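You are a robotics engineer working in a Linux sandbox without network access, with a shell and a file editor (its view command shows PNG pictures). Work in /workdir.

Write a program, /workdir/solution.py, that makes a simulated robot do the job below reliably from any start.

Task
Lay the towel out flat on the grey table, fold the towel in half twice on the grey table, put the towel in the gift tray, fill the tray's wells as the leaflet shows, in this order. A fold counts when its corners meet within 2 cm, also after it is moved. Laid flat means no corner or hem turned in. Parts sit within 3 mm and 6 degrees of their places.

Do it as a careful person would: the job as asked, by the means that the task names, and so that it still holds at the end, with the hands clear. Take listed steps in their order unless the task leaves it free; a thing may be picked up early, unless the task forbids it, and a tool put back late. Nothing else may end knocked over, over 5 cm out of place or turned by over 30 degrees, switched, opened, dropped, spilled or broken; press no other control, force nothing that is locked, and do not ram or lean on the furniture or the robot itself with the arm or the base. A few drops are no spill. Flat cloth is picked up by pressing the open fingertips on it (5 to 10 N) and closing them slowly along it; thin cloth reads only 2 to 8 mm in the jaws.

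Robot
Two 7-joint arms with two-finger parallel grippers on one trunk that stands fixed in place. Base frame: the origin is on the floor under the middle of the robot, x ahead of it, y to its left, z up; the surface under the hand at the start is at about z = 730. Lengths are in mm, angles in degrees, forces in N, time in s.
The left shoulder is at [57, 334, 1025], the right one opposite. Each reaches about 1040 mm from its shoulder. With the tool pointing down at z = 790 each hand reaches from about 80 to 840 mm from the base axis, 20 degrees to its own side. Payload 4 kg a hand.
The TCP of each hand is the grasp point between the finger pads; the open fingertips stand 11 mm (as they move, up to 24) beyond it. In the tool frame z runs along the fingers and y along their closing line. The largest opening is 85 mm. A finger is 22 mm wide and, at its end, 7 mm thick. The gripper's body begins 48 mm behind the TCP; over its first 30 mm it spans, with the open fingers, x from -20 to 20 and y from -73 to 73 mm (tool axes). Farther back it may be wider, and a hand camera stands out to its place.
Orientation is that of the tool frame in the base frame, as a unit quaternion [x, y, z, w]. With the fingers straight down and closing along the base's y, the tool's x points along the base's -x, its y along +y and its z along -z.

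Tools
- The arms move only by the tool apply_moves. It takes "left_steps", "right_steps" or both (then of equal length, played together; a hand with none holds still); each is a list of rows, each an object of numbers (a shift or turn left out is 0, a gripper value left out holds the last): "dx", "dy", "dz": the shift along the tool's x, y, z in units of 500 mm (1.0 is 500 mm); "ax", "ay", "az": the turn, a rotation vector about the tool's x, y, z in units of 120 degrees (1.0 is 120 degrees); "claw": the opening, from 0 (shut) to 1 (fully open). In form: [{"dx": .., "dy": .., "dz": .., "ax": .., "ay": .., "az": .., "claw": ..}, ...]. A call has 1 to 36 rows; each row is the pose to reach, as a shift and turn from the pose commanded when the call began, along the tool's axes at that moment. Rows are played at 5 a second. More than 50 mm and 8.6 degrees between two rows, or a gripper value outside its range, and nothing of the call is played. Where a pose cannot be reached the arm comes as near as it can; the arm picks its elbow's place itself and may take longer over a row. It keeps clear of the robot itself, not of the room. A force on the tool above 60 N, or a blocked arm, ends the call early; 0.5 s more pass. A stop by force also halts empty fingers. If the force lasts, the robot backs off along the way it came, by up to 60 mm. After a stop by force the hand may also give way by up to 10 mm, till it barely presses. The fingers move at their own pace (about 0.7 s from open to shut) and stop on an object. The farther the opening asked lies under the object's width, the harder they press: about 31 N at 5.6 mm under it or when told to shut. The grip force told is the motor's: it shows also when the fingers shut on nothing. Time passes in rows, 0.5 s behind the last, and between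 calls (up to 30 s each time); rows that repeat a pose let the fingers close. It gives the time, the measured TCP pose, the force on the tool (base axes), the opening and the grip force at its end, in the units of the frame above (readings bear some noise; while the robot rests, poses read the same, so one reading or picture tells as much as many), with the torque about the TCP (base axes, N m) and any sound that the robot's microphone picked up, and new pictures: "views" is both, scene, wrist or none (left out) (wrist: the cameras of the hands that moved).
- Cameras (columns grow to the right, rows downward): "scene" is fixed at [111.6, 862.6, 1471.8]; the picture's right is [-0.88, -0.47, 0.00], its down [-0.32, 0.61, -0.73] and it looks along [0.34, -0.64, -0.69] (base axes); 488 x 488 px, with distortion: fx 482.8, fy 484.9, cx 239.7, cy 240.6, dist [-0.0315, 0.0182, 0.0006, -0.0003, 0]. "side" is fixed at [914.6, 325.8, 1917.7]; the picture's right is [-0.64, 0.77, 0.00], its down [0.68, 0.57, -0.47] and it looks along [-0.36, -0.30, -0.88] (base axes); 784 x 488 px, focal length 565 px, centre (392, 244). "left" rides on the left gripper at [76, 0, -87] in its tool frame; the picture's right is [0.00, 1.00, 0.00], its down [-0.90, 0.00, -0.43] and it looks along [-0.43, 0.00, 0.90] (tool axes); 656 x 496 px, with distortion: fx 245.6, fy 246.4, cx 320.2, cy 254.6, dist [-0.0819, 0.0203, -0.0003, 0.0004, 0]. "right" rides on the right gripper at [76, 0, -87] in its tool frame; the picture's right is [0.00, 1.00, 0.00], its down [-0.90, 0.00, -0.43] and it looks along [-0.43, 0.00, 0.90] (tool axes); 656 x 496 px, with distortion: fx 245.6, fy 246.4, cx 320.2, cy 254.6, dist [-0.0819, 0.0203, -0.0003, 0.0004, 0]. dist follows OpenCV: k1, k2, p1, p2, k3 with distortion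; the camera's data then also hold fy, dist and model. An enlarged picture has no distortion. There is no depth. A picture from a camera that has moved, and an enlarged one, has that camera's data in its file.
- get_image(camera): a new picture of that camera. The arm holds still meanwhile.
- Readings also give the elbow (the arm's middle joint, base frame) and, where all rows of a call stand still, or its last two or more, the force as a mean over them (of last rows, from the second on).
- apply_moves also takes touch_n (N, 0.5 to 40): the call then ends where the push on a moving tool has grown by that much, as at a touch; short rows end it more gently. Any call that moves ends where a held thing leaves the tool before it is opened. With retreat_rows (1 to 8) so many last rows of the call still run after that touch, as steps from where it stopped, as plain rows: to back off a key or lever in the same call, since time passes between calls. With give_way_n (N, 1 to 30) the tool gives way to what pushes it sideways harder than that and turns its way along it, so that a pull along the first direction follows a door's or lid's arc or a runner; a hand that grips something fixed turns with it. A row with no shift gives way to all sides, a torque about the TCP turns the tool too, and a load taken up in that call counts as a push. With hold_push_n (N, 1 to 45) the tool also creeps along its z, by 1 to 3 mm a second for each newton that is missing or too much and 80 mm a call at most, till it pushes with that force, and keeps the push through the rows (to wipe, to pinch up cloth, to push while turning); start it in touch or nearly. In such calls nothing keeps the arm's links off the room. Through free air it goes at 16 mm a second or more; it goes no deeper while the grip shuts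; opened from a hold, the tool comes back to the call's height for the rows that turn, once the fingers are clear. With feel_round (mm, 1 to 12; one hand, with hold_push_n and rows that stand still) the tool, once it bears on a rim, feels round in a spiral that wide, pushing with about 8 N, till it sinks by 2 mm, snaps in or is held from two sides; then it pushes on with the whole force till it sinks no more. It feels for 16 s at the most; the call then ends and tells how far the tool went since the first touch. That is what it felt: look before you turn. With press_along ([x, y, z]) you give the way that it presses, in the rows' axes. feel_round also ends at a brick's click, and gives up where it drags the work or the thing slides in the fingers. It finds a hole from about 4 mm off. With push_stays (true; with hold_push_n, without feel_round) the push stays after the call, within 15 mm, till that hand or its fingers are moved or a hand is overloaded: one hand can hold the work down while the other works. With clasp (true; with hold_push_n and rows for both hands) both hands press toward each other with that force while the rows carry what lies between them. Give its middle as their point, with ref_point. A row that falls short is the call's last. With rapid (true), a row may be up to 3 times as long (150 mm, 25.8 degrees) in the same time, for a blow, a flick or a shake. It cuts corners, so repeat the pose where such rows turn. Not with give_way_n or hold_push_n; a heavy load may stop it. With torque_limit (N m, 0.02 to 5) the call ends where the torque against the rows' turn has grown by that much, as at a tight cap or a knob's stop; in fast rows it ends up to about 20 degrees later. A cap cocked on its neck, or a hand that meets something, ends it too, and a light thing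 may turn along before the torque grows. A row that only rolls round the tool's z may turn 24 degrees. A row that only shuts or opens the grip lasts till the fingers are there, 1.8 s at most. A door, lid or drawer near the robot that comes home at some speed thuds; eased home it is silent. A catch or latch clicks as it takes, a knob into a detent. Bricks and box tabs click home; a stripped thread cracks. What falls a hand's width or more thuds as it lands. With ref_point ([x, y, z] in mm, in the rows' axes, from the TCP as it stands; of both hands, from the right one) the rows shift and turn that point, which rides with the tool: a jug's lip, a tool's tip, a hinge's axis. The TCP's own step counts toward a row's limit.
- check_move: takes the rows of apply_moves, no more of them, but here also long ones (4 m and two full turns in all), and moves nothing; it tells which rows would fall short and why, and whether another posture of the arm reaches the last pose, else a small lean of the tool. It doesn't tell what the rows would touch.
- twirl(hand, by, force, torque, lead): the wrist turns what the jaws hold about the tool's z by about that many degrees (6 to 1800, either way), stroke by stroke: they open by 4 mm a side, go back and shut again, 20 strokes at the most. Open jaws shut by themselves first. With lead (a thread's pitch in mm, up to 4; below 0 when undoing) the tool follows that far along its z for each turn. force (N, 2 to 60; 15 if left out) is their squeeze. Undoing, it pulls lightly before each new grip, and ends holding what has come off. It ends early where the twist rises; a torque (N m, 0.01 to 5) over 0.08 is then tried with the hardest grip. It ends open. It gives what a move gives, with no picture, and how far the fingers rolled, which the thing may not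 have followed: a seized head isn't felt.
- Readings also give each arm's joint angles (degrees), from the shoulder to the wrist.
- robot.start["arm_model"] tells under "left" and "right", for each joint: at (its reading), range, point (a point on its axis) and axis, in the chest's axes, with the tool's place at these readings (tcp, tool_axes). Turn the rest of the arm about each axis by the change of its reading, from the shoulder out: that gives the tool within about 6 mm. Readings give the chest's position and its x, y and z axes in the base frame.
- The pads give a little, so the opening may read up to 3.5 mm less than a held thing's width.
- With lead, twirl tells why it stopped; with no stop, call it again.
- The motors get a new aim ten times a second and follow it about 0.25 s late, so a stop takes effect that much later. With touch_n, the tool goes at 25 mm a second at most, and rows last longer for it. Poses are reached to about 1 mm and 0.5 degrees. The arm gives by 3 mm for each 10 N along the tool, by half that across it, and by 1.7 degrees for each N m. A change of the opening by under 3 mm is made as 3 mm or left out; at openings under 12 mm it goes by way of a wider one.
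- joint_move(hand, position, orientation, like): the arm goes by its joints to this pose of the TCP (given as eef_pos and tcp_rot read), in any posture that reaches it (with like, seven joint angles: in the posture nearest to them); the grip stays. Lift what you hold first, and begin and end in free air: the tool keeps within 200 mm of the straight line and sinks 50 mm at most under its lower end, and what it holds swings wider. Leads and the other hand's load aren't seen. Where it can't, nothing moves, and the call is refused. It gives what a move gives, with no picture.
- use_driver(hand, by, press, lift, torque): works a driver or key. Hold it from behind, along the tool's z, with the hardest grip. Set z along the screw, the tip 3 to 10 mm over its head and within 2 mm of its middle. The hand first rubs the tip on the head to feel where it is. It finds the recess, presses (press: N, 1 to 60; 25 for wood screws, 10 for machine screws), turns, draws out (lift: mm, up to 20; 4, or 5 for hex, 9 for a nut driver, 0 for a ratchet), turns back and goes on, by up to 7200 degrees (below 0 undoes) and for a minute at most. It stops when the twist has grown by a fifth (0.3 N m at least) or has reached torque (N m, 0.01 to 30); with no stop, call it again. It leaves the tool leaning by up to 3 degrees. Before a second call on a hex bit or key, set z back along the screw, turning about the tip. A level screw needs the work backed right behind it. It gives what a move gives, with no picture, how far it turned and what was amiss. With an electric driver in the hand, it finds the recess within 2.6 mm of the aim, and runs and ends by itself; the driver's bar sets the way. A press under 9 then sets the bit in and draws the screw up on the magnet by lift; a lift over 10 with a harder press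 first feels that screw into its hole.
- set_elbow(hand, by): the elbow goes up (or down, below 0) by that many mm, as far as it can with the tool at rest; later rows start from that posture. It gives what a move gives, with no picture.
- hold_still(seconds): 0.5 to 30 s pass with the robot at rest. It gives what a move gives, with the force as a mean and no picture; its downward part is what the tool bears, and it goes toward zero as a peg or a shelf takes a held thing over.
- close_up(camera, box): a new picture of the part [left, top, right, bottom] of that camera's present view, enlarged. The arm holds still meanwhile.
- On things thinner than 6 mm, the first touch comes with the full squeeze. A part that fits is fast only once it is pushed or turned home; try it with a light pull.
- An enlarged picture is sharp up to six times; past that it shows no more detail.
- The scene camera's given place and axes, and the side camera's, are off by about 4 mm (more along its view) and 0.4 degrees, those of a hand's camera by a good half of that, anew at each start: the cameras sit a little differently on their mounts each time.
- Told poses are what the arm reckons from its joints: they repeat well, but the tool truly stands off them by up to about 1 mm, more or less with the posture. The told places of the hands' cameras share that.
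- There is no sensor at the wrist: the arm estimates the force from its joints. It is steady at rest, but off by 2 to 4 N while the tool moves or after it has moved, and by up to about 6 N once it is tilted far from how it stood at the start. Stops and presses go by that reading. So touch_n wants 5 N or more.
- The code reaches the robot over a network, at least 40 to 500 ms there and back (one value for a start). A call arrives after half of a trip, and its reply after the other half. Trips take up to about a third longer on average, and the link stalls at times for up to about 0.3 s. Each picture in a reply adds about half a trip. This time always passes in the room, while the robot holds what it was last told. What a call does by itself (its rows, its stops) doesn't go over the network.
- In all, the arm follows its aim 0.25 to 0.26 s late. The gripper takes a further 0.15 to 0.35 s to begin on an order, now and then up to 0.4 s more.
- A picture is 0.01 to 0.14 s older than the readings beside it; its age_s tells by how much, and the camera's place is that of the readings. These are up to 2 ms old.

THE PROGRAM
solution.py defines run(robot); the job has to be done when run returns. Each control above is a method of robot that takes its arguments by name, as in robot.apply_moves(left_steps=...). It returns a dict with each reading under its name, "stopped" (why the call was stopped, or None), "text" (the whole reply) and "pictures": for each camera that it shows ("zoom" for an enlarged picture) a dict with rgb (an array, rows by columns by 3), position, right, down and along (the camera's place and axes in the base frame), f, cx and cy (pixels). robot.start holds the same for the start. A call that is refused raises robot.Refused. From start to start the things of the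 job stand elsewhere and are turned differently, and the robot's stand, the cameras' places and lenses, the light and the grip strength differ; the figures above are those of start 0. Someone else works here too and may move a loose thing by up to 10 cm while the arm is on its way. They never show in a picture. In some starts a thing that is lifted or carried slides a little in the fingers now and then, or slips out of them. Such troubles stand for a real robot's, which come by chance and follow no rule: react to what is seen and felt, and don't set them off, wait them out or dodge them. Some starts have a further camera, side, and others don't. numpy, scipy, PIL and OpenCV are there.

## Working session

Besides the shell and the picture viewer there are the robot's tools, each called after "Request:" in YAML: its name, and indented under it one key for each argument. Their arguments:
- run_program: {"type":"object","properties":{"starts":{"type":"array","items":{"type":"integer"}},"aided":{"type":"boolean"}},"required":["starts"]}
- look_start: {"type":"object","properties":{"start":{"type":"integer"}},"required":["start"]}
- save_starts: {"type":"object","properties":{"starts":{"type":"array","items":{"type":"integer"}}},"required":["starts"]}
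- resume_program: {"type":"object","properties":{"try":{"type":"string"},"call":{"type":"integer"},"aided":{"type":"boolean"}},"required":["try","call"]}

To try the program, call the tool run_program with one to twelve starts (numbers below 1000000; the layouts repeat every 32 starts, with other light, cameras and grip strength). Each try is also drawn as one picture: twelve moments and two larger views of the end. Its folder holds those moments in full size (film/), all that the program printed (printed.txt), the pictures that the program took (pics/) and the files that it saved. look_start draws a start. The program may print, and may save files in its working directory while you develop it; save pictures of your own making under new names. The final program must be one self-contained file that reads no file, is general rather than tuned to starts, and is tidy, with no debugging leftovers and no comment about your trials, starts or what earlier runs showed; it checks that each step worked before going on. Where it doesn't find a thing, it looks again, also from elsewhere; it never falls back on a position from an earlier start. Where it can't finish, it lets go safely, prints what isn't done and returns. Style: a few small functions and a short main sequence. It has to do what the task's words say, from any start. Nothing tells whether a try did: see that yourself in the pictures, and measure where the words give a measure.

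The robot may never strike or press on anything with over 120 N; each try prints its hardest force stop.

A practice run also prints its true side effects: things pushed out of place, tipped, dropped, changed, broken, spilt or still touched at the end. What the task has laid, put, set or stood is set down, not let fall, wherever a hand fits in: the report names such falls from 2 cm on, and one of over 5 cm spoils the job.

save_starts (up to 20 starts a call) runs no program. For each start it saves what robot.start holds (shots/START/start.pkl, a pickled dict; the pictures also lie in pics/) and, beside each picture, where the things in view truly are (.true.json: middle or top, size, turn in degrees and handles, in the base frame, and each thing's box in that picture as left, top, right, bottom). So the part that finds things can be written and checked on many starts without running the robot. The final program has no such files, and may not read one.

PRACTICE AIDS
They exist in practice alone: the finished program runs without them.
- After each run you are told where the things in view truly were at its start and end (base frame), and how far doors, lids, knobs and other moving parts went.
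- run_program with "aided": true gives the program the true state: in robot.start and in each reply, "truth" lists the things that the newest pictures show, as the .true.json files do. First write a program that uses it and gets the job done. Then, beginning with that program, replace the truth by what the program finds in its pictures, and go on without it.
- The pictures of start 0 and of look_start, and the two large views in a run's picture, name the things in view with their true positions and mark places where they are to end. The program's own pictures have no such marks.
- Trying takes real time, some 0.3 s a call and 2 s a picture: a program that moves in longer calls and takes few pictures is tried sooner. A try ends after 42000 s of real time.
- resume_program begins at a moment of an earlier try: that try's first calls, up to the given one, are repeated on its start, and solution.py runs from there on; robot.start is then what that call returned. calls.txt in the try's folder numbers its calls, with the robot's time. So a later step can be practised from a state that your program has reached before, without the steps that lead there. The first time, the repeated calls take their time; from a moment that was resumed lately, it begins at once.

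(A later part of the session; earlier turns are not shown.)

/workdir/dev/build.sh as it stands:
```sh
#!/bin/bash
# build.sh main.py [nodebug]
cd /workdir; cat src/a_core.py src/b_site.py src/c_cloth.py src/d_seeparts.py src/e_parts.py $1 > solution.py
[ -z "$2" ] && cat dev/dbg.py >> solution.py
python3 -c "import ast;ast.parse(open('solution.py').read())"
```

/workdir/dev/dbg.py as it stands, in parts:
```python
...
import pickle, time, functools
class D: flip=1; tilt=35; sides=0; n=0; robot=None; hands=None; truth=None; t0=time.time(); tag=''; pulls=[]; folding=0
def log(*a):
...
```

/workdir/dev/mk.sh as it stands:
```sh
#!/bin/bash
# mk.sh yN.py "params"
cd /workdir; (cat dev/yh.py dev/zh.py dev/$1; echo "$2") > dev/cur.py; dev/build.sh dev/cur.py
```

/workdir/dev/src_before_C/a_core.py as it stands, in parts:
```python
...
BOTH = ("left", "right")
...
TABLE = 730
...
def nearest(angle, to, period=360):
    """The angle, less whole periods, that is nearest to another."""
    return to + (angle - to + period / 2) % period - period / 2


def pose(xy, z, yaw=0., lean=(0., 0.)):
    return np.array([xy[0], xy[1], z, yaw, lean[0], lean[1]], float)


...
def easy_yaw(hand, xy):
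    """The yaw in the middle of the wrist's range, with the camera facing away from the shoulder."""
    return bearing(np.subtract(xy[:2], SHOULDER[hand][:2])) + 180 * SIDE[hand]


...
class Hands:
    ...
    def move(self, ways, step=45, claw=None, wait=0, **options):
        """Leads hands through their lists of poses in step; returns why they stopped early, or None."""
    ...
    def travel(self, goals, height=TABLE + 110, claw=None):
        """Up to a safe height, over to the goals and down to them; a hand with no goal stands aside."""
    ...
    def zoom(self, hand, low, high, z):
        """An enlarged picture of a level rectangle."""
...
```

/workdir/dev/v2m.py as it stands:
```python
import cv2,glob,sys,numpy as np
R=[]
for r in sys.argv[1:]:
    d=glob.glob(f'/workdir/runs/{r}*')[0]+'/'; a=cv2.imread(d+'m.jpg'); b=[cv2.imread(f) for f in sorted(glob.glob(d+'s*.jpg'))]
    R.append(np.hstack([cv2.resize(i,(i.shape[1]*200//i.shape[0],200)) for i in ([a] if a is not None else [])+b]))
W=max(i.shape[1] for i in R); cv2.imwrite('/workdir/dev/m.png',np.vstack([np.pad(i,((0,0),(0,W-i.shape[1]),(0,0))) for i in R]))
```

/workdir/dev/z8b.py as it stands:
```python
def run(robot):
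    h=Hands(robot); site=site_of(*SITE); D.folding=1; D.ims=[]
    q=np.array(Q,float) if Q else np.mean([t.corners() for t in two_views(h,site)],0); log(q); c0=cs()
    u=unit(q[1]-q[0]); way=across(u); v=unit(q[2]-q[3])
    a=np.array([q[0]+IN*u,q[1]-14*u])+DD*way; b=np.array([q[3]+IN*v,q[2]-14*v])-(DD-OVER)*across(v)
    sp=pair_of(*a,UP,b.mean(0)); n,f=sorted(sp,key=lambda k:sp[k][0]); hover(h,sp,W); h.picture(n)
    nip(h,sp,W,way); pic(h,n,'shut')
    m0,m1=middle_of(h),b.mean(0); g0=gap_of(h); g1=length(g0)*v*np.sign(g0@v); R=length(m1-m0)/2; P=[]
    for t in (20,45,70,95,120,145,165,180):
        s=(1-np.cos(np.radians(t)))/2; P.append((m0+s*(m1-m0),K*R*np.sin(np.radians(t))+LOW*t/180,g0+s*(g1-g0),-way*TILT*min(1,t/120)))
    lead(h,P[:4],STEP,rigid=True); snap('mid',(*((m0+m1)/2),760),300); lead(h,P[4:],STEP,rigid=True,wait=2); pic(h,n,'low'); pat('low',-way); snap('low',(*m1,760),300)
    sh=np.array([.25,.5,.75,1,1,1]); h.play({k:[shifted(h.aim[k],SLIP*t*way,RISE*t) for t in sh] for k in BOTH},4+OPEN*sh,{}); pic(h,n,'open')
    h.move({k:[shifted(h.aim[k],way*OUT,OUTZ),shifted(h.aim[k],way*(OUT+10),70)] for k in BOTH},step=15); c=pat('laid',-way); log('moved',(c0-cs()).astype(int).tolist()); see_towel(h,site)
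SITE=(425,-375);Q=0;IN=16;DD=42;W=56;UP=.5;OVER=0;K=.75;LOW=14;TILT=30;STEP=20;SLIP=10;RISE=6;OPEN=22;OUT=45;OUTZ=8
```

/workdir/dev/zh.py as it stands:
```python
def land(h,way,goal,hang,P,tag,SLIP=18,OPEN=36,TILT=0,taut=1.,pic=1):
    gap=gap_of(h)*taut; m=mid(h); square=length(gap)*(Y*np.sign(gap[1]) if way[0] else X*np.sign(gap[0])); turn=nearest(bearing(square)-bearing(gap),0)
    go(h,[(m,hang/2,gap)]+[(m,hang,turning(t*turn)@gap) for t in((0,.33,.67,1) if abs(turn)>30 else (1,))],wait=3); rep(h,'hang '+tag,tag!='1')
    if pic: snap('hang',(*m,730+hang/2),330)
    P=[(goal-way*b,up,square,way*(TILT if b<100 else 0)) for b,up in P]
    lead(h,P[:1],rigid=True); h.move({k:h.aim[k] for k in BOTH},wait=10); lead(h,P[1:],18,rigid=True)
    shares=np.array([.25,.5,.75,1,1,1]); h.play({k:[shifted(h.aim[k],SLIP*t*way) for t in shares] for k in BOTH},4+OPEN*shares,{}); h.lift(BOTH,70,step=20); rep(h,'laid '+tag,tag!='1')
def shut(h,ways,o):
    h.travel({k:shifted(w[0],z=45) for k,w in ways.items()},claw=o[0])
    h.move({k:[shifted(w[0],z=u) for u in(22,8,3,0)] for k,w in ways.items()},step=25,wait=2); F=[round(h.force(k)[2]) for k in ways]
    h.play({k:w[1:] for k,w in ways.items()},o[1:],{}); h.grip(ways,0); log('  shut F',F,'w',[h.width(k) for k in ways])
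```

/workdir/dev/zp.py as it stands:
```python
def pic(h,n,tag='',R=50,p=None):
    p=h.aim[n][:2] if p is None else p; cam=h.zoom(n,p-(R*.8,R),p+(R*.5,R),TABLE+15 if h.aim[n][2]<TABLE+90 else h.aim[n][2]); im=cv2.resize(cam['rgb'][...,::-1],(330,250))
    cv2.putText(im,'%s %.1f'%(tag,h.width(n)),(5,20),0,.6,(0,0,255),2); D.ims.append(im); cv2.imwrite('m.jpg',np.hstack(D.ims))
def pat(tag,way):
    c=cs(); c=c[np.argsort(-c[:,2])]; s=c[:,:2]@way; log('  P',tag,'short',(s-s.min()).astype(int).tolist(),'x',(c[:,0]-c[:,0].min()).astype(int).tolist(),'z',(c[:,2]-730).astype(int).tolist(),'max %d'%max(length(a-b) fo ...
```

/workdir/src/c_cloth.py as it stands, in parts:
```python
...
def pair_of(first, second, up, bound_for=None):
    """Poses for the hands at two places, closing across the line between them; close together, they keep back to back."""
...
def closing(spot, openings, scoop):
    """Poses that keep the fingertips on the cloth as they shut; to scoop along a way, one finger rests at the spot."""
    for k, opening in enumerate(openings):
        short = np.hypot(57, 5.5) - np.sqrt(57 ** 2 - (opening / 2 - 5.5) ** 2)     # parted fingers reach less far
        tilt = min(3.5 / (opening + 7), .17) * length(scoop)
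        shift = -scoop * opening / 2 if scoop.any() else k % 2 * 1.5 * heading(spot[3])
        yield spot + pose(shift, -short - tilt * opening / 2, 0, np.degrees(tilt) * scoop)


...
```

View /workdir/dev/m.png

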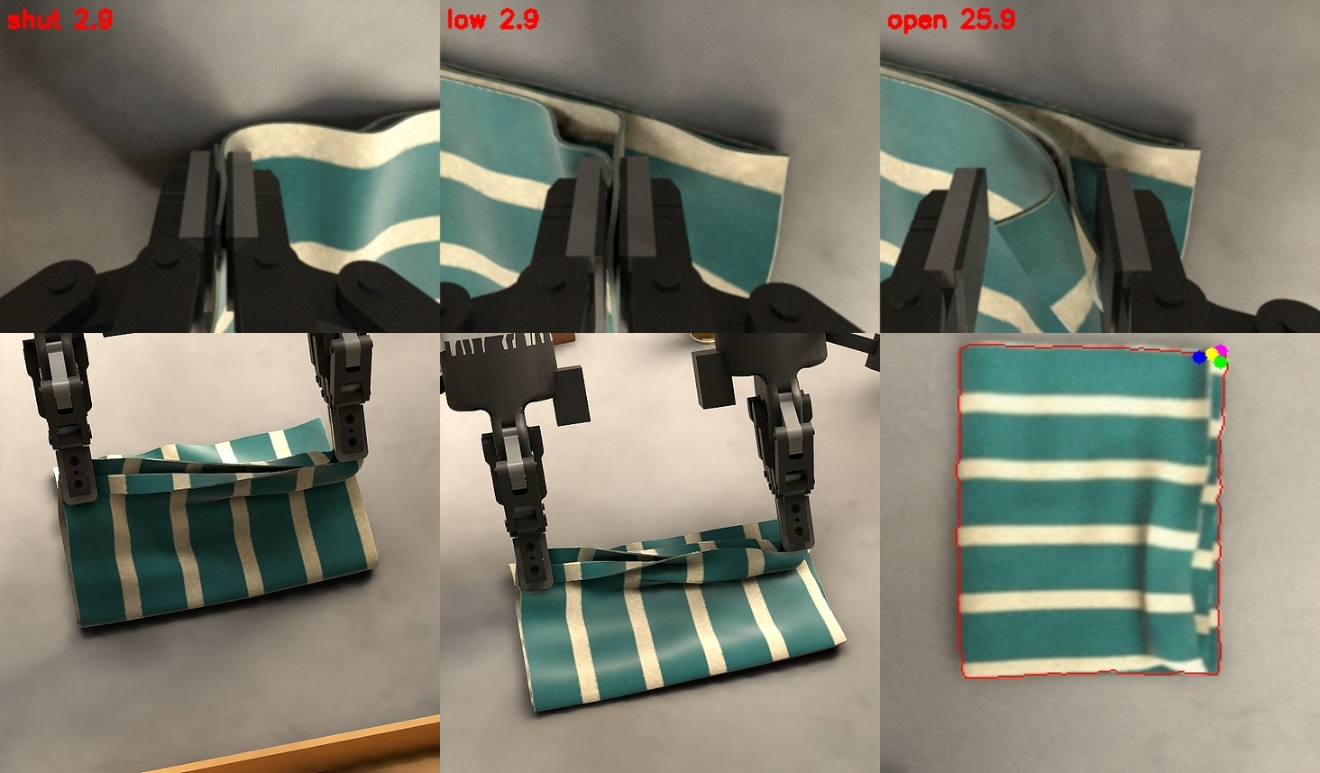

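```bash
cd /workdir; sed -i 's/h.move({k:\[shifted(h.aim\[k\],way\*OUT,OUTZ),shifted(h.aim\[k\],way\*(OUT+10),70)\] for k in BOTH},step=15)/h.move({k:[in_reach(k,shifted(h.aim[k],way*o,z),way) for o,z in((OUT,OUTZ),(OUT+10,70))] for k in BOTH},step=15)/; s/Q=0;/Q=[[327,-199],[538,-200],[534,100],[329,101]];/' dev/z8b.py; sed -i "s/ snap('mid',(\*((m0+m1)\/2),760),300);//; s/log(q); //; s/ see_towel(h,site)$/ snap('laid',(*m1,740),260)/" dev/z8b.py; cat dev/zp.py dev/z8b.py > dev/z8.py; dev/mk.sh z8.py "TILT=0;LOW=15;RISE=0;OPEN=26;SLIP=13;OUT=60;OUTZ=0"
```

```text
(no output)
```

Request:
resume_program:
  try: "050_start6"
  call: 127
  aided: true

```text
start 6: the program ran to its end; ended at 354 s after 20 calls; force stops 0; side effects: none; picture: runs/094_start6/film.png
truly, at the start (base frame, mm): towel middle [497.0, -68.0, 756.0], its own corners [[511.0, 44.0, 731.0], [452.0, -47.0, 731.0], [393.0, -111.0, 743.0], [596.0, -40.0, 731.0]], 21% lying open; grey table top [565.0, -45.0, 730.0], turned -90.0 degrees; gift tray top [425.0, -349.0, 735.0], turned -90.0 degrees; cedar block middle [326.0, 319.0, 752.0], turned -8.0 degrees; cedar block middle [380.0, 304.0, 752.0], turned 8.0 degrees; soap bar middle [298.0, 372.0, 752.0], turned 112.0 degrees; teal mending spool middle [658.0, 248.0, 753.0], turned 84.0 degrees; yellow mending spool middle [512.0, 356.0, 753.0], turned -8.0 degrees; cream mending spool middle [717.0, 111.0, 753.0], turned 107.0 degrees; gift tray leaflet middle [734.0, -264.0, 863.0], turned -79.0 degrees; gift tray middle [425.0, -375.0, 745.0], turned -90.0 degrees
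truly, at the end (base frame, mm): towel middle [428.0, 32.0, 735.0], its own corners [[325.0, 99.0, 732.0], [328.0, 94.0, 731.0], [339.0, 100.0, 746.0], [337.0, 109.0, 731.0]], 25% lying open; grey table top [565.0, -45.0, 730.0], turned -90.0 degrees; gift tray top [425.0, -349.0, 735.0], turned -90.0 degrees; cedar block middle [391.0, 387.0, 752.0], turned 3.0 degrees; cedar block middle [570.0, 417.0, 752.0], turned 23.0 degrees; soap bar middle [298.0, 372.0, 752.0], turned 112.0 degrees; teal mending spool middle [658.0, 248.0, 753.0], turned 84.0 degrees; yellow mending spool middle [512.0, 356.0, 753.0], turned -8.0 degrees; cream mending spool middle [717.0, 111.0, 753.0], turned 107.0 degrees
```

```bash
cd /workdir; cat runs/094*/log.txt | cut -c1-170; sed -i 's/200/300/g' dev/v2m.py; python3 dev/v2m.py 094
```

```text
  336   pinch l(343,-157) lean 0 w 3.6 F 2 r(524,-157) lean 0 w 2.9 F 7
  343   P low short [39, 40, 0, 3] x [9, 5, 0, 3] z [45, 16, 7, 1] max 57 edge -99
  352   P laid short [8, 10, 15, 0] x [14, 0, 3, 12] z [16, 2, 1, 1] max 19 edge -110
  352 moved [[2, 2, 2], [2, 3, 0], [-9, -300, -15], [-7, -301, 5]]
  352 END real 114
```

View /workdir/dev/m.png

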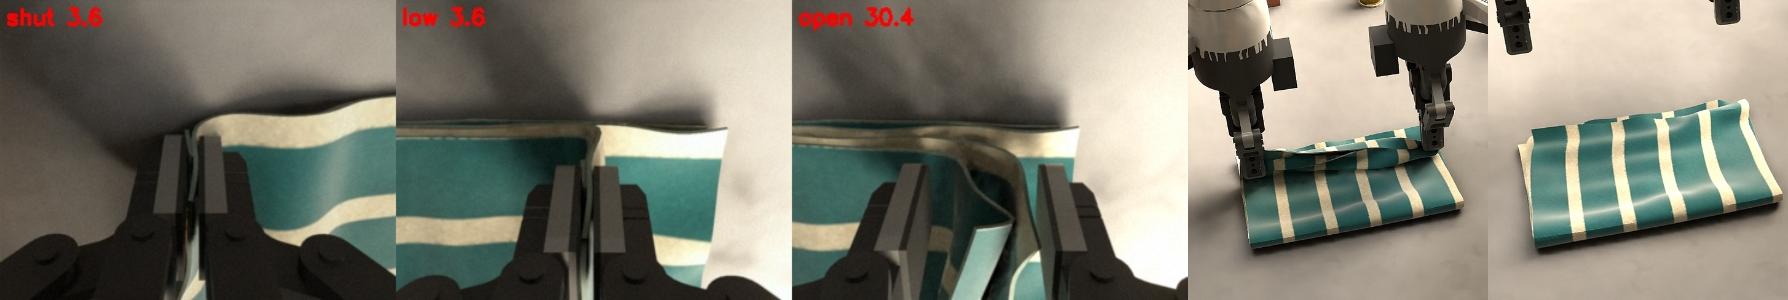

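```bash
cd /workdir; dev/mk.sh z8.py "TILT=0;LOW=13;RISE=0;OPEN=60;SLIP=30;OUT=65;OUTZ=-4;OVER=-3"
```

```text
(no output)
```

Request:
resume_program:
  try: "050_start6"
  call: 127
  aided: true

```text
start 6: the program ran to its end; ended at 354 s after 20 calls; force stops 0; side effects: none; picture: runs/095_start6/film.png
truly, at the start (base frame, mm): towel middle [497.0, -68.0, 756.0], its own corners [[511.0, 44.0, 731.0], [452.0, -47.0, 731.0], [393.0, -111.0, 743.0], [596.0, -40.0, 731.0]], 21% lying open; grey table top [565.0, -45.0, 730.0], turned -90.0 degrees; gift tray top [425.0, -349.0, 735.0], turned -90.0 degrees; cedar block middle [326.0, 319.0, 752.0], turned -8.0 degrees; cedar block middle [380.0, 304.0, 752.0], turned 8.0 degrees; soap bar middle [298.0, 372.0, 752.0], turned 112.0 degrees; teal mending spool middle [658.0, 248.0, 753.0], turned 84.0 degrees; yellow mending spool middle [512.0, 356.0, 753.0], turned -8.0 degrees; cream mending spool middle [717.0, 111.0, 753.0], turned 107.0 degrees; gift tray leaflet middle [734.0, -264.0, 863.0], turned -79.0 degrees; gift tray middle [425.0, -375.0, 745.0], turned -90.0 degrees
truly, at the end (base frame, mm): towel middle [426.0, 36.0, 735.0], its own corners [[326.0, 104.0, 732.0], [329.0, 99.0, 731.0], [332.0, 95.0, 739.0], [336.0, 111.0, 731.0]], 26% lying open; grey table top [565.0, -45.0, 730.0], turned -90.0 degrees; gift tray top [425.0, -349.0, 735.0], turned -90.0 degrees; cedar block middle [391.0, 387.0, 752.0], turned 3.0 degrees; cedar block middle [570.0, 417.0, 752.0], turned 23.0 degrees; soap bar middle [298.0, 372.0, 752.0], turned 112.0 degrees; teal mending spool middle [658.0, 248.0, 753.0], turned 84.0 degrees; yellow mending spool middle [512.0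, 356.0, 753.0], turned -8.0 degrees; cream mending spool middle [717.0, 111.0, 753.0], turned 107.0 degrees
```

```bash
cd /workdir; dev/mk.sh z8.py "TILT=0;LOW=13;RISE=0;OPEN=40;SLIP=20;OUT=55;OUTZ=-2;OVER=-3;DD=28;W=44"
```

```text
(no output)
```

Request:
resume_program:
  try: "050_start6"
  call: 127
  aided: true

```text
start 6: the program ran to its end; ended at 353 s after 20 calls; force stops 0; side effects: none; picture: runs/096_start6/film.png
truly, at the start (base frame, mm): towel middle [497.0, -68.0, 756.0], its own corners [[511.0, 44.0, 731.0], [452.0, -47.0, 731.0], [393.0, -111.0, 743.0], [596.0, -40.0, 731.0]], 21% lying open; grey table top [565.0, -45.0, 730.0], turned -90.0 degrees; gift tray top [425.0, -349.0, 735.0], turned -90.0 degrees; cedar block middle [326.0, 319.0, 752.0], turned -8.0 degrees; cedar block middle [380.0, 304.0, 752.0], turned 8.0 degrees; soap bar middle [298.0, 372.0, 752.0], turned 112.0 degrees; teal mending spool middle [658.0, 248.0, 753.0], turned 84.0 degrees; yellow mending spool middle [512.0, 356.0, 753.0], turned -8.0 degrees; cream mending spool middle [717.0, 111.0, 753.0], turned 107.0 degrees; gift tray leaflet middle [734.0, -264.0, 863.0], turned -79.0 degrees; gift tray middle [425.0, -375.0, 745.0], turned -90.0 degrees
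truly, at the end (base frame, mm): towel middle [432.0, 20.0, 736.0], its own corners [[324.0, 96.0, 734.0], [327.0, 92.0, 731.0], [439.0, -69.0, 731.0], [330.0, 94.0, 736.0]], 27% lying open; grey table top [565.0, -45.0, 730.0], turned -90.0 degrees; gift tray top [425.0, -350.0, 735.0], turned -90.0 degrees; cedar block middle [391.0, 387.0, 752.0], turned 3.0 degrees; cedar block middle [570.0, 417.0, 752.0], turned 23.0 degrees; soap bar middle [298.0, 372.0, 752.0], turned 112.0 degrees; teal mending spool middle [658.0, 248.0, 753.0], turned 84.0 degrees; yellow mending spool middle [512.0, 356.0, 753.0], turned -8.0 degrees; cream mending spool middle [717.0, 111.0, 753.0], turned 107.0 degrees
```

```bash
cd /workdir; cat runs/09[56]*/log.txt | cut -c1-170; python3 dev/v2m.py 095 096
```

```text
  336   pinch l(343,-157) lean 0 w 3.2 F 2 r(524,-157) lean 0 w 3.2 F 6
  343   P low short [47, 47, 0, 4] x [8, 5, 0, 2] z [42, 14, 6, 1] max 60 edge -103
  351   P laid short [16, 7, 12, 0] x [6, 0, 3, 10] z [9, 2, 1, 1] max 18 edge -112
  351 moved [[1, -3, 2], [1, -2, 0], [-2, -295, -8], [-6, -303, 5]]
  351 END real 109
  335   pinch l(343,-171) lean 0 w 1.6 F 2 r(524,-171) lean 0 w 2.0 F 6
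  342   P low short [25, 0, 2, 182] x [5, 0, 4, 95] z [25, 7, 1, 1] max 206 edge -96
  351   P laid short [1, 0, 3, 164] x [6, 0, 3, 115] z [6, 4, 1, 1] max 201 edge -97
  351 moved [[3, 5, 0], [3, 5, 0], [-109, -131, 0], [0, -286, 0]]
  351 END real 92
```

View /workdir/dev/m.png

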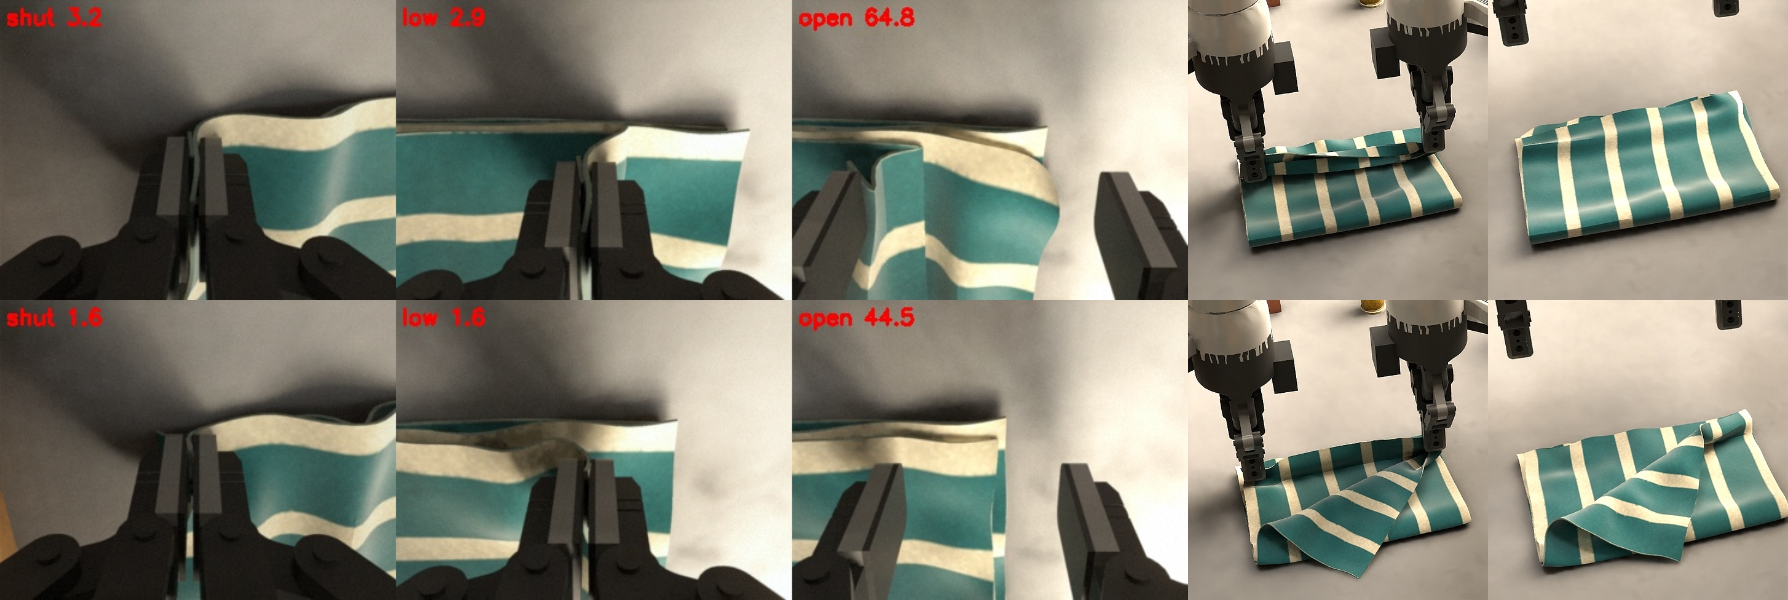

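```bash
cd /workdir; sed -i 's|tilt = min(3.5 / (opening + 7), .17) \* length(scoop)|tilt = D.thick * min(1 / (opening + 7), .05) * length(scoop)|' src/c_cloth.py; sed -i 's/class D: flip=1;/class D: thick=3.5; flip=1;/' dev/dbg.py; sed -i 's/D.folding=1; D.ims=\[\]/D.folding=1; D.ims=[]; D.thick=THICK/; s/^SITE=/THICK=3.5;SITE=/; s/TILT=30;STEP=20;SLIP=10;RISE=6;OPEN=22;OUT=45;OUTZ=8/TILT=0;STEP=20;LOW=13;RISE=0;OPEN=60;SLIP=30;OUT=65;OUTZ=-4;OVER=-3/' dev/z8b.py; cat dev/zp.py dev/z8b.py > dev/z8.py; dev/mk.sh z8.py "THICK=1.2;UP=-1"
```

```text
(no output)
```

Request:
resume_program:
  try: "050_start6"
  call: 127
  aided: true

```text
start 6: the program ran to its end; ended at 355 s after 20 calls; force stops 0; side effects: none; picture: runs/097_start6/film.png
truly, at the start (base frame, mm): towel middle [497.0, -68.0, 756.0], its own corners [[511.0, 44.0, 731.0], [452.0, -47.0, 731.0], [393.0, -111.0, 743.0], [596.0, -40.0, 731.0]], 21% lying open; grey table top [565.0, -45.0, 730.0], turned -90.0 degrees; gift tray top [425.0, -349.0, 735.0], turned -90.0 degrees; cedar block middle [326.0, 319.0, 752.0], turned -8.0 degrees; cedar block middle [380.0, 304.0, 752.0], turned 8.0 degrees; soap bar middle [298.0, 372.0, 752.0], turned 112.0 degrees; teal mending spool middle [658.0, 248.0, 753.0], turned 84.0 degrees; yellow mending spool middle [512.0, 356.0, 753.0], turned -8.0 degrees; cream mending spool middle [717.0, 111.0, 753.0], turned 107.0 degrees; gift tray leaflet middle [734.0, -264.0, 863.0], turned -79.0 degrees; gift tray middle [425.0, -375.0, 745.0], turned -90.0 degrees
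truly, at the end (base frame, mm): towel middle [426.0, 26.0, 734.0], its own corners [[326.0, 99.0, 733.0], [328.0, 94.0, 731.0], [331.0, 82.0, 751.0], [334.0, 101.0, 734.0]], 27% lying open; grey table top [565.0, -45.0, 730.0], turned -90.0 degrees; gift tray top [425.0, -349.0, 735.0], turned -90.0 degrees; cedar block middle [391.0, 387.0, 752.0], turned 3.0 degrees; cedar block middle [570.0, 417.0, 752.0], turned 23.0 degrees; soap bar middle [298.0, 372.0, 752.0], turned 112.0 degrees; teal mending spool middle [658.0, 248.0, 753.0], turned 84.0 degrees; yellow mending spool middle [512.0, 356.0, 753.0], turned -8.0 degrees; cream mending spool middle [717.0, 111.0, 753.0], turned 107.0 degrees
```

```bash
cd /workdir; dev/mk.sh z8.py "THICK=1.2;UP=-1;DD=52;W=64"
```

```text
(no output)
```

Request:
resume_program:
  try: "050_start6"
  call: 127
  aided: true

```text
start 6: the program ran to its end; ended at 355 s after 21 calls; force stops 0; side effects: none; picture: runs/098_start6/film.png
truly, at the start (base frame, mm): towel middle [497.0, -68.0, 756.0], its own corners [[511.0, 44.0, 731.0], [452.0, -47.0, 731.0], [393.0, -111.0, 743.0], [596.0, -40.0, 731.0]], 21% lying open; grey table top [565.0, -45.0, 730.0], turned -90.0 degrees; gift tray top [425.0, -349.0, 735.0], turned -90.0 degrees; cedar block middle [326.0, 319.0, 752.0], turned -8.0 degrees; cedar block middle [380.0, 304.0, 752.0], turned 8.0 degrees; soap bar middle [298.0, 372.0, 752.0], turned 112.0 degrees; teal mending spool middle [658.0, 248.0, 753.0], turned 84.0 degrees; yellow mending spool middle [512.0, 356.0, 753.0], turned -8.0 degrees; cream mending spool middle [717.0, 111.0, 753.0], turned 107.0 degrees; gift tray leaflet middle [734.0, -264.0, 863.0], turned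 -79.0 degrees; gift tray middle [425.0, -375.0, 745.0], turned -90.0 degrees
truly, at the end (base frame, mm): towel middle [435.0, 18.0, 736.0], its own corners [[329.0, 96.0, 734.0], [332.0, 92.0, 731.0], [432.0, -89.0, 731.0], [333.0, 84.0, 750.0]], 27% lying open; grey table top [565.0, -45.0, 730.0], turned -90.0 degrees; gift tray top [425.0, -349.0, 735.0], turned -90.0 degrees; cedar block middle [391.0, 387.0, 752.0], turned 3.0 degrees; cedar block middle [570.0, 417.0, 752.0], turned 23.0 degrees; soap bar middle [298.0, 372.0, 752.0], turned 112.0 degrees; teal mending spool middle [658.0, 248.0, 753.0], turned 84.0 degrees; yellow mending spool middle [512.0, 356.0, 753.0], turned -8.0 degrees; cream mending spool middle [717.0, 111.0, 753.0], turned 107.0 degrees
```

```bash
cd /workdir; cat runs/09[78]*/log.txt | cut -c1-170; python3 dev/v2m.py 097 098
```

```text
  337   pinch l(343,-157) lean 0 w 2.9 F 4 r(524,-157) lean 0 w 3.2 F 9
  344   P low short [43, 44, 0, 4] x [6, 4, 0, 2] z [44, 13, 7, 1] max 58 edge -100
  353   P laid short [19, 0, 2, 7] x [5, 8, 0, 2] z [21, 4, 3, 1] max 25 edge -102
  353 moved [[1, 2, 1], [2, 3, 0], [-1, -282, -20], [-4, -293, 2]]
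  353 END real 95
  337   pinch l(343,-147) lean 0 w 2.0 F 5 r(524,-147) lean 0 w 4.0 F 9
  344   P low short [50, 0, 4, 193] x [3, 0, 3, 99] z [28, 5, 1, 1] max 217 edge -97
  352   P laid short [11, 0, 3, 184] x [4, 0, 3, 103] z [20, 4, 1, 1] max 211 edge -97
  352 moved [[-2, 5, 0], [-2, 5, 0], [-102, -111, 0], [-3, -276, -14]]
  352 END real 113
```

View /workdir/dev/m.png

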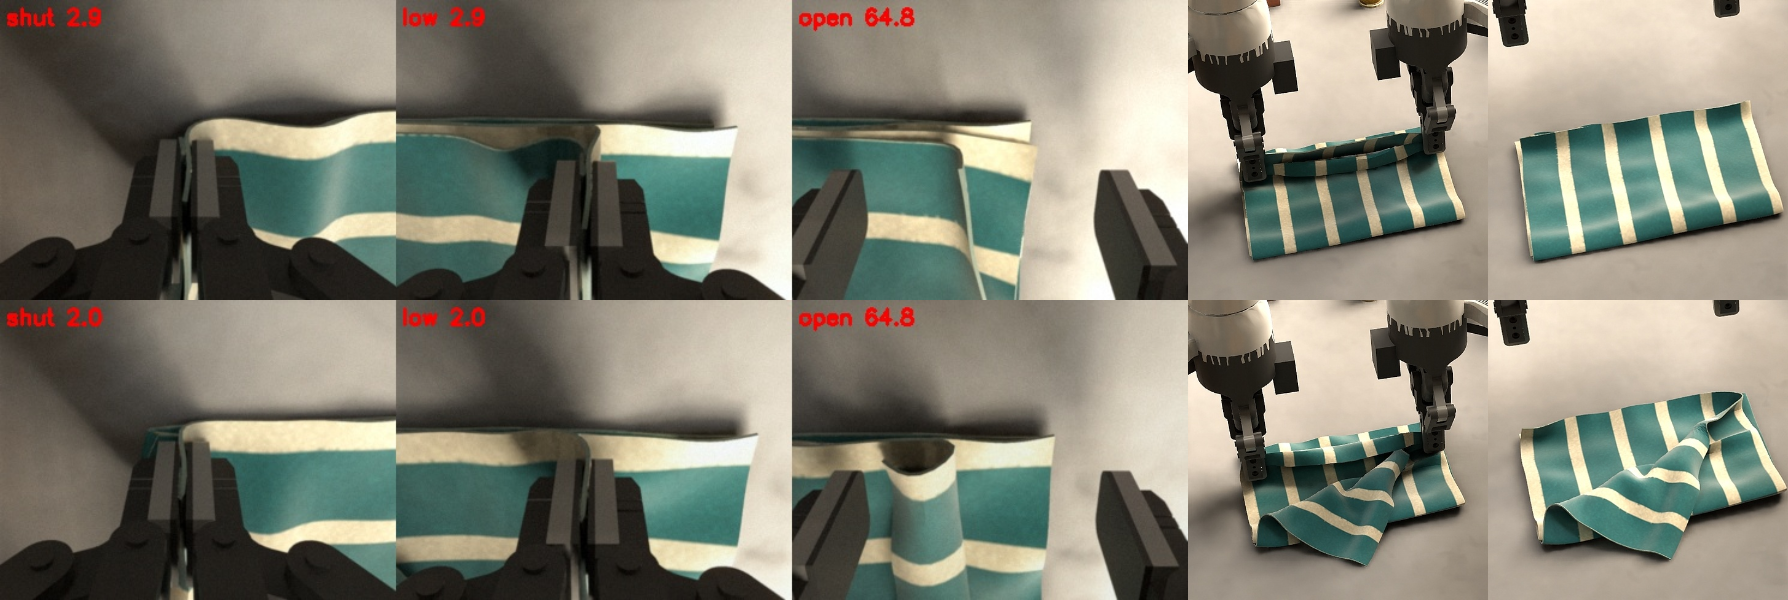

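```bash
cd /workdir; cat >> dev/z8b.py <<'E'
_r1=run
def side(h,n,p,tag):
    yaw=nearest(180,easy_yaw(n,p)); h.travel({n:pose(p+(-35,0),TABLE+25,yaw,(0,0))},TABLE+60,claw=85); cam=h.zoom(n,p-(20,60),p+(60,30),TABLE+10)
    im=cv2.resize(cam['rgb'][...,::-1],(330,250)); cv2.putText(im,tag,(5,20),0,.6,(0,0,255),2); D.ims.append(im); cv2.imwrite('m.jpg',np.hstack(D.ims))
def run(robot):
    _r1(robot); h=D.hands; D.ims=[]
    if not IRON: return
    p=np.array([335.,92.]); side(h,'left',p,'before')
    for up in IRON:
        P=[pair_of(np.array([343.,y]),np.array([524.,y]),z,(400,0)) for y,z in((40,40),(45,up),(112,up),(115,50))]
        h.travel(P[0],TABLE+60,claw=0); h.move({k:[s[k] for s in P[1:]] for k in BOTH},step=12); pat('iron%d'%up,-Y); side(h,'left',p,'iron')
IRON=()
E
cat dev/zp.py dev/z8b.py > dev/z8.py; dev/mk.sh z8.py "THICK=1.2;UP=-1;IRON=(9,5)"
```

```text
(no output)
```

Request:
resume_program:
  try: "050_start6"
  call: 127
  aided: true

```text
start 6: the program ran to its end; ended at 396 s after 33 calls; force stops 0; side effects: none; picture: runs/099_start6/film.png
truly, at the start (base frame, mm): towel middle [497.0, -68.0, 756.0], its own corners [[511.0, 44.0, 731.0], [452.0, -47.0, 731.0], [393.0, -111.0, 743.0], [596.0, -40.0, 731.0]], 21% lying open; grey table top [565.0, -45.0, 730.0], turned -90.0 degrees; gift tray top [425.0, -349.0, 735.0], turned -90.0 degrees; cedar block middle [326.0, 319.0, 752.0], turned -8.0 degrees; cedar block middle [380.0, 304.0, 752.0], turned 8.0 degrees; soap bar middle [298.0, 372.0, 752.0], turned 112.0 degrees; teal mending spool middle [658.0, 248.0, 753.0], turned 84.0 degrees; yellow mending spool middle [512.0, 356.0, 753.0], turned -8.0 degrees; cream mending spool middle [717.0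, 111.0, 753.0], turned 107.0 degrees; gift tray leaflet middle [734.0, -264.0, 863.0], turned -79.0 degrees; gift tray middle [425.0, -375.0, 745.0], turned -90.0 degrees
truly, at the end (base frame, mm): towel middle [419.0, 82.0, 734.0], its own corners [[335.0, 172.0, 732.0], [336.0, 166.0, 731.0], [341.0, 163.0, 747.0], [341.0, 175.0, 732.0]], 27% lying open; grey table top [565.0, -45.0, 730.0], turned -90.0 degrees; gift tray top [425.0, -349.0, 735.0], turned -90.0 degrees; cedar block middle [391.0, 387.0, 752.0], turned 3.0 degrees; cedar block middle [570.0, 417.0, 752.0], turned 23.0 degrees; soap bar middle [298.0, 372.0, 752.0], turned 112.0 degrees; teal mending spool middle [658.0, 248.0, 753.0], turned 84.0 degrees; yellow mending spool middle [512.0, 356.0, 753.0], turned -8.0 degrees; cream mending spool middle [717.0, 111.0, 753.0], turned 107.0 degrees; gift tray middle [425.0, -375.0, 745.0], turned -90.0 degrees; gift tray leaflet middle [734.0, -264.0, 863.0], turned -79.0 degrees; stretcher middle [480.0, -632.0, 747.0], turned 0.0 degrees; hand wheel middle [300.0, -660.0, 761.0], turned 90.0 degrees
```

```bash
cd /workdir; cat runs/099*/log.txt | cut -c1-170; python3 dev/v2m.py 099
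```

```text
  337   pinch l(343,-157) lean 0 w 4.3 F 4 r(524,-157) lean 0 w 2.9 F 9
  344   P low short [43, 44, 0, 4] x [7, 6, 0, 2] z [44, 13, 6, 1] max 58 edge -100
  352   P laid short [19, 3, 0, 9] x [7, 0, 6, 2] z [21, 2, 2, 1] max 27 edge -109
  352 moved [[2, -4, 2], [3, -2, 0], [-2, -288, -20], [-1, -300, 4]]
  371   P iron9 short [11, 3, 0, 9] x [7, 0, 5, 1] z [17, 2, 2, 1] max 18 edge -108
  388   P iron5 short [12, 3, 0, 9] x [6, 0, 6, 1] z [17, 2, 2, 1] max 19 edge -175
  395 END real 182
```

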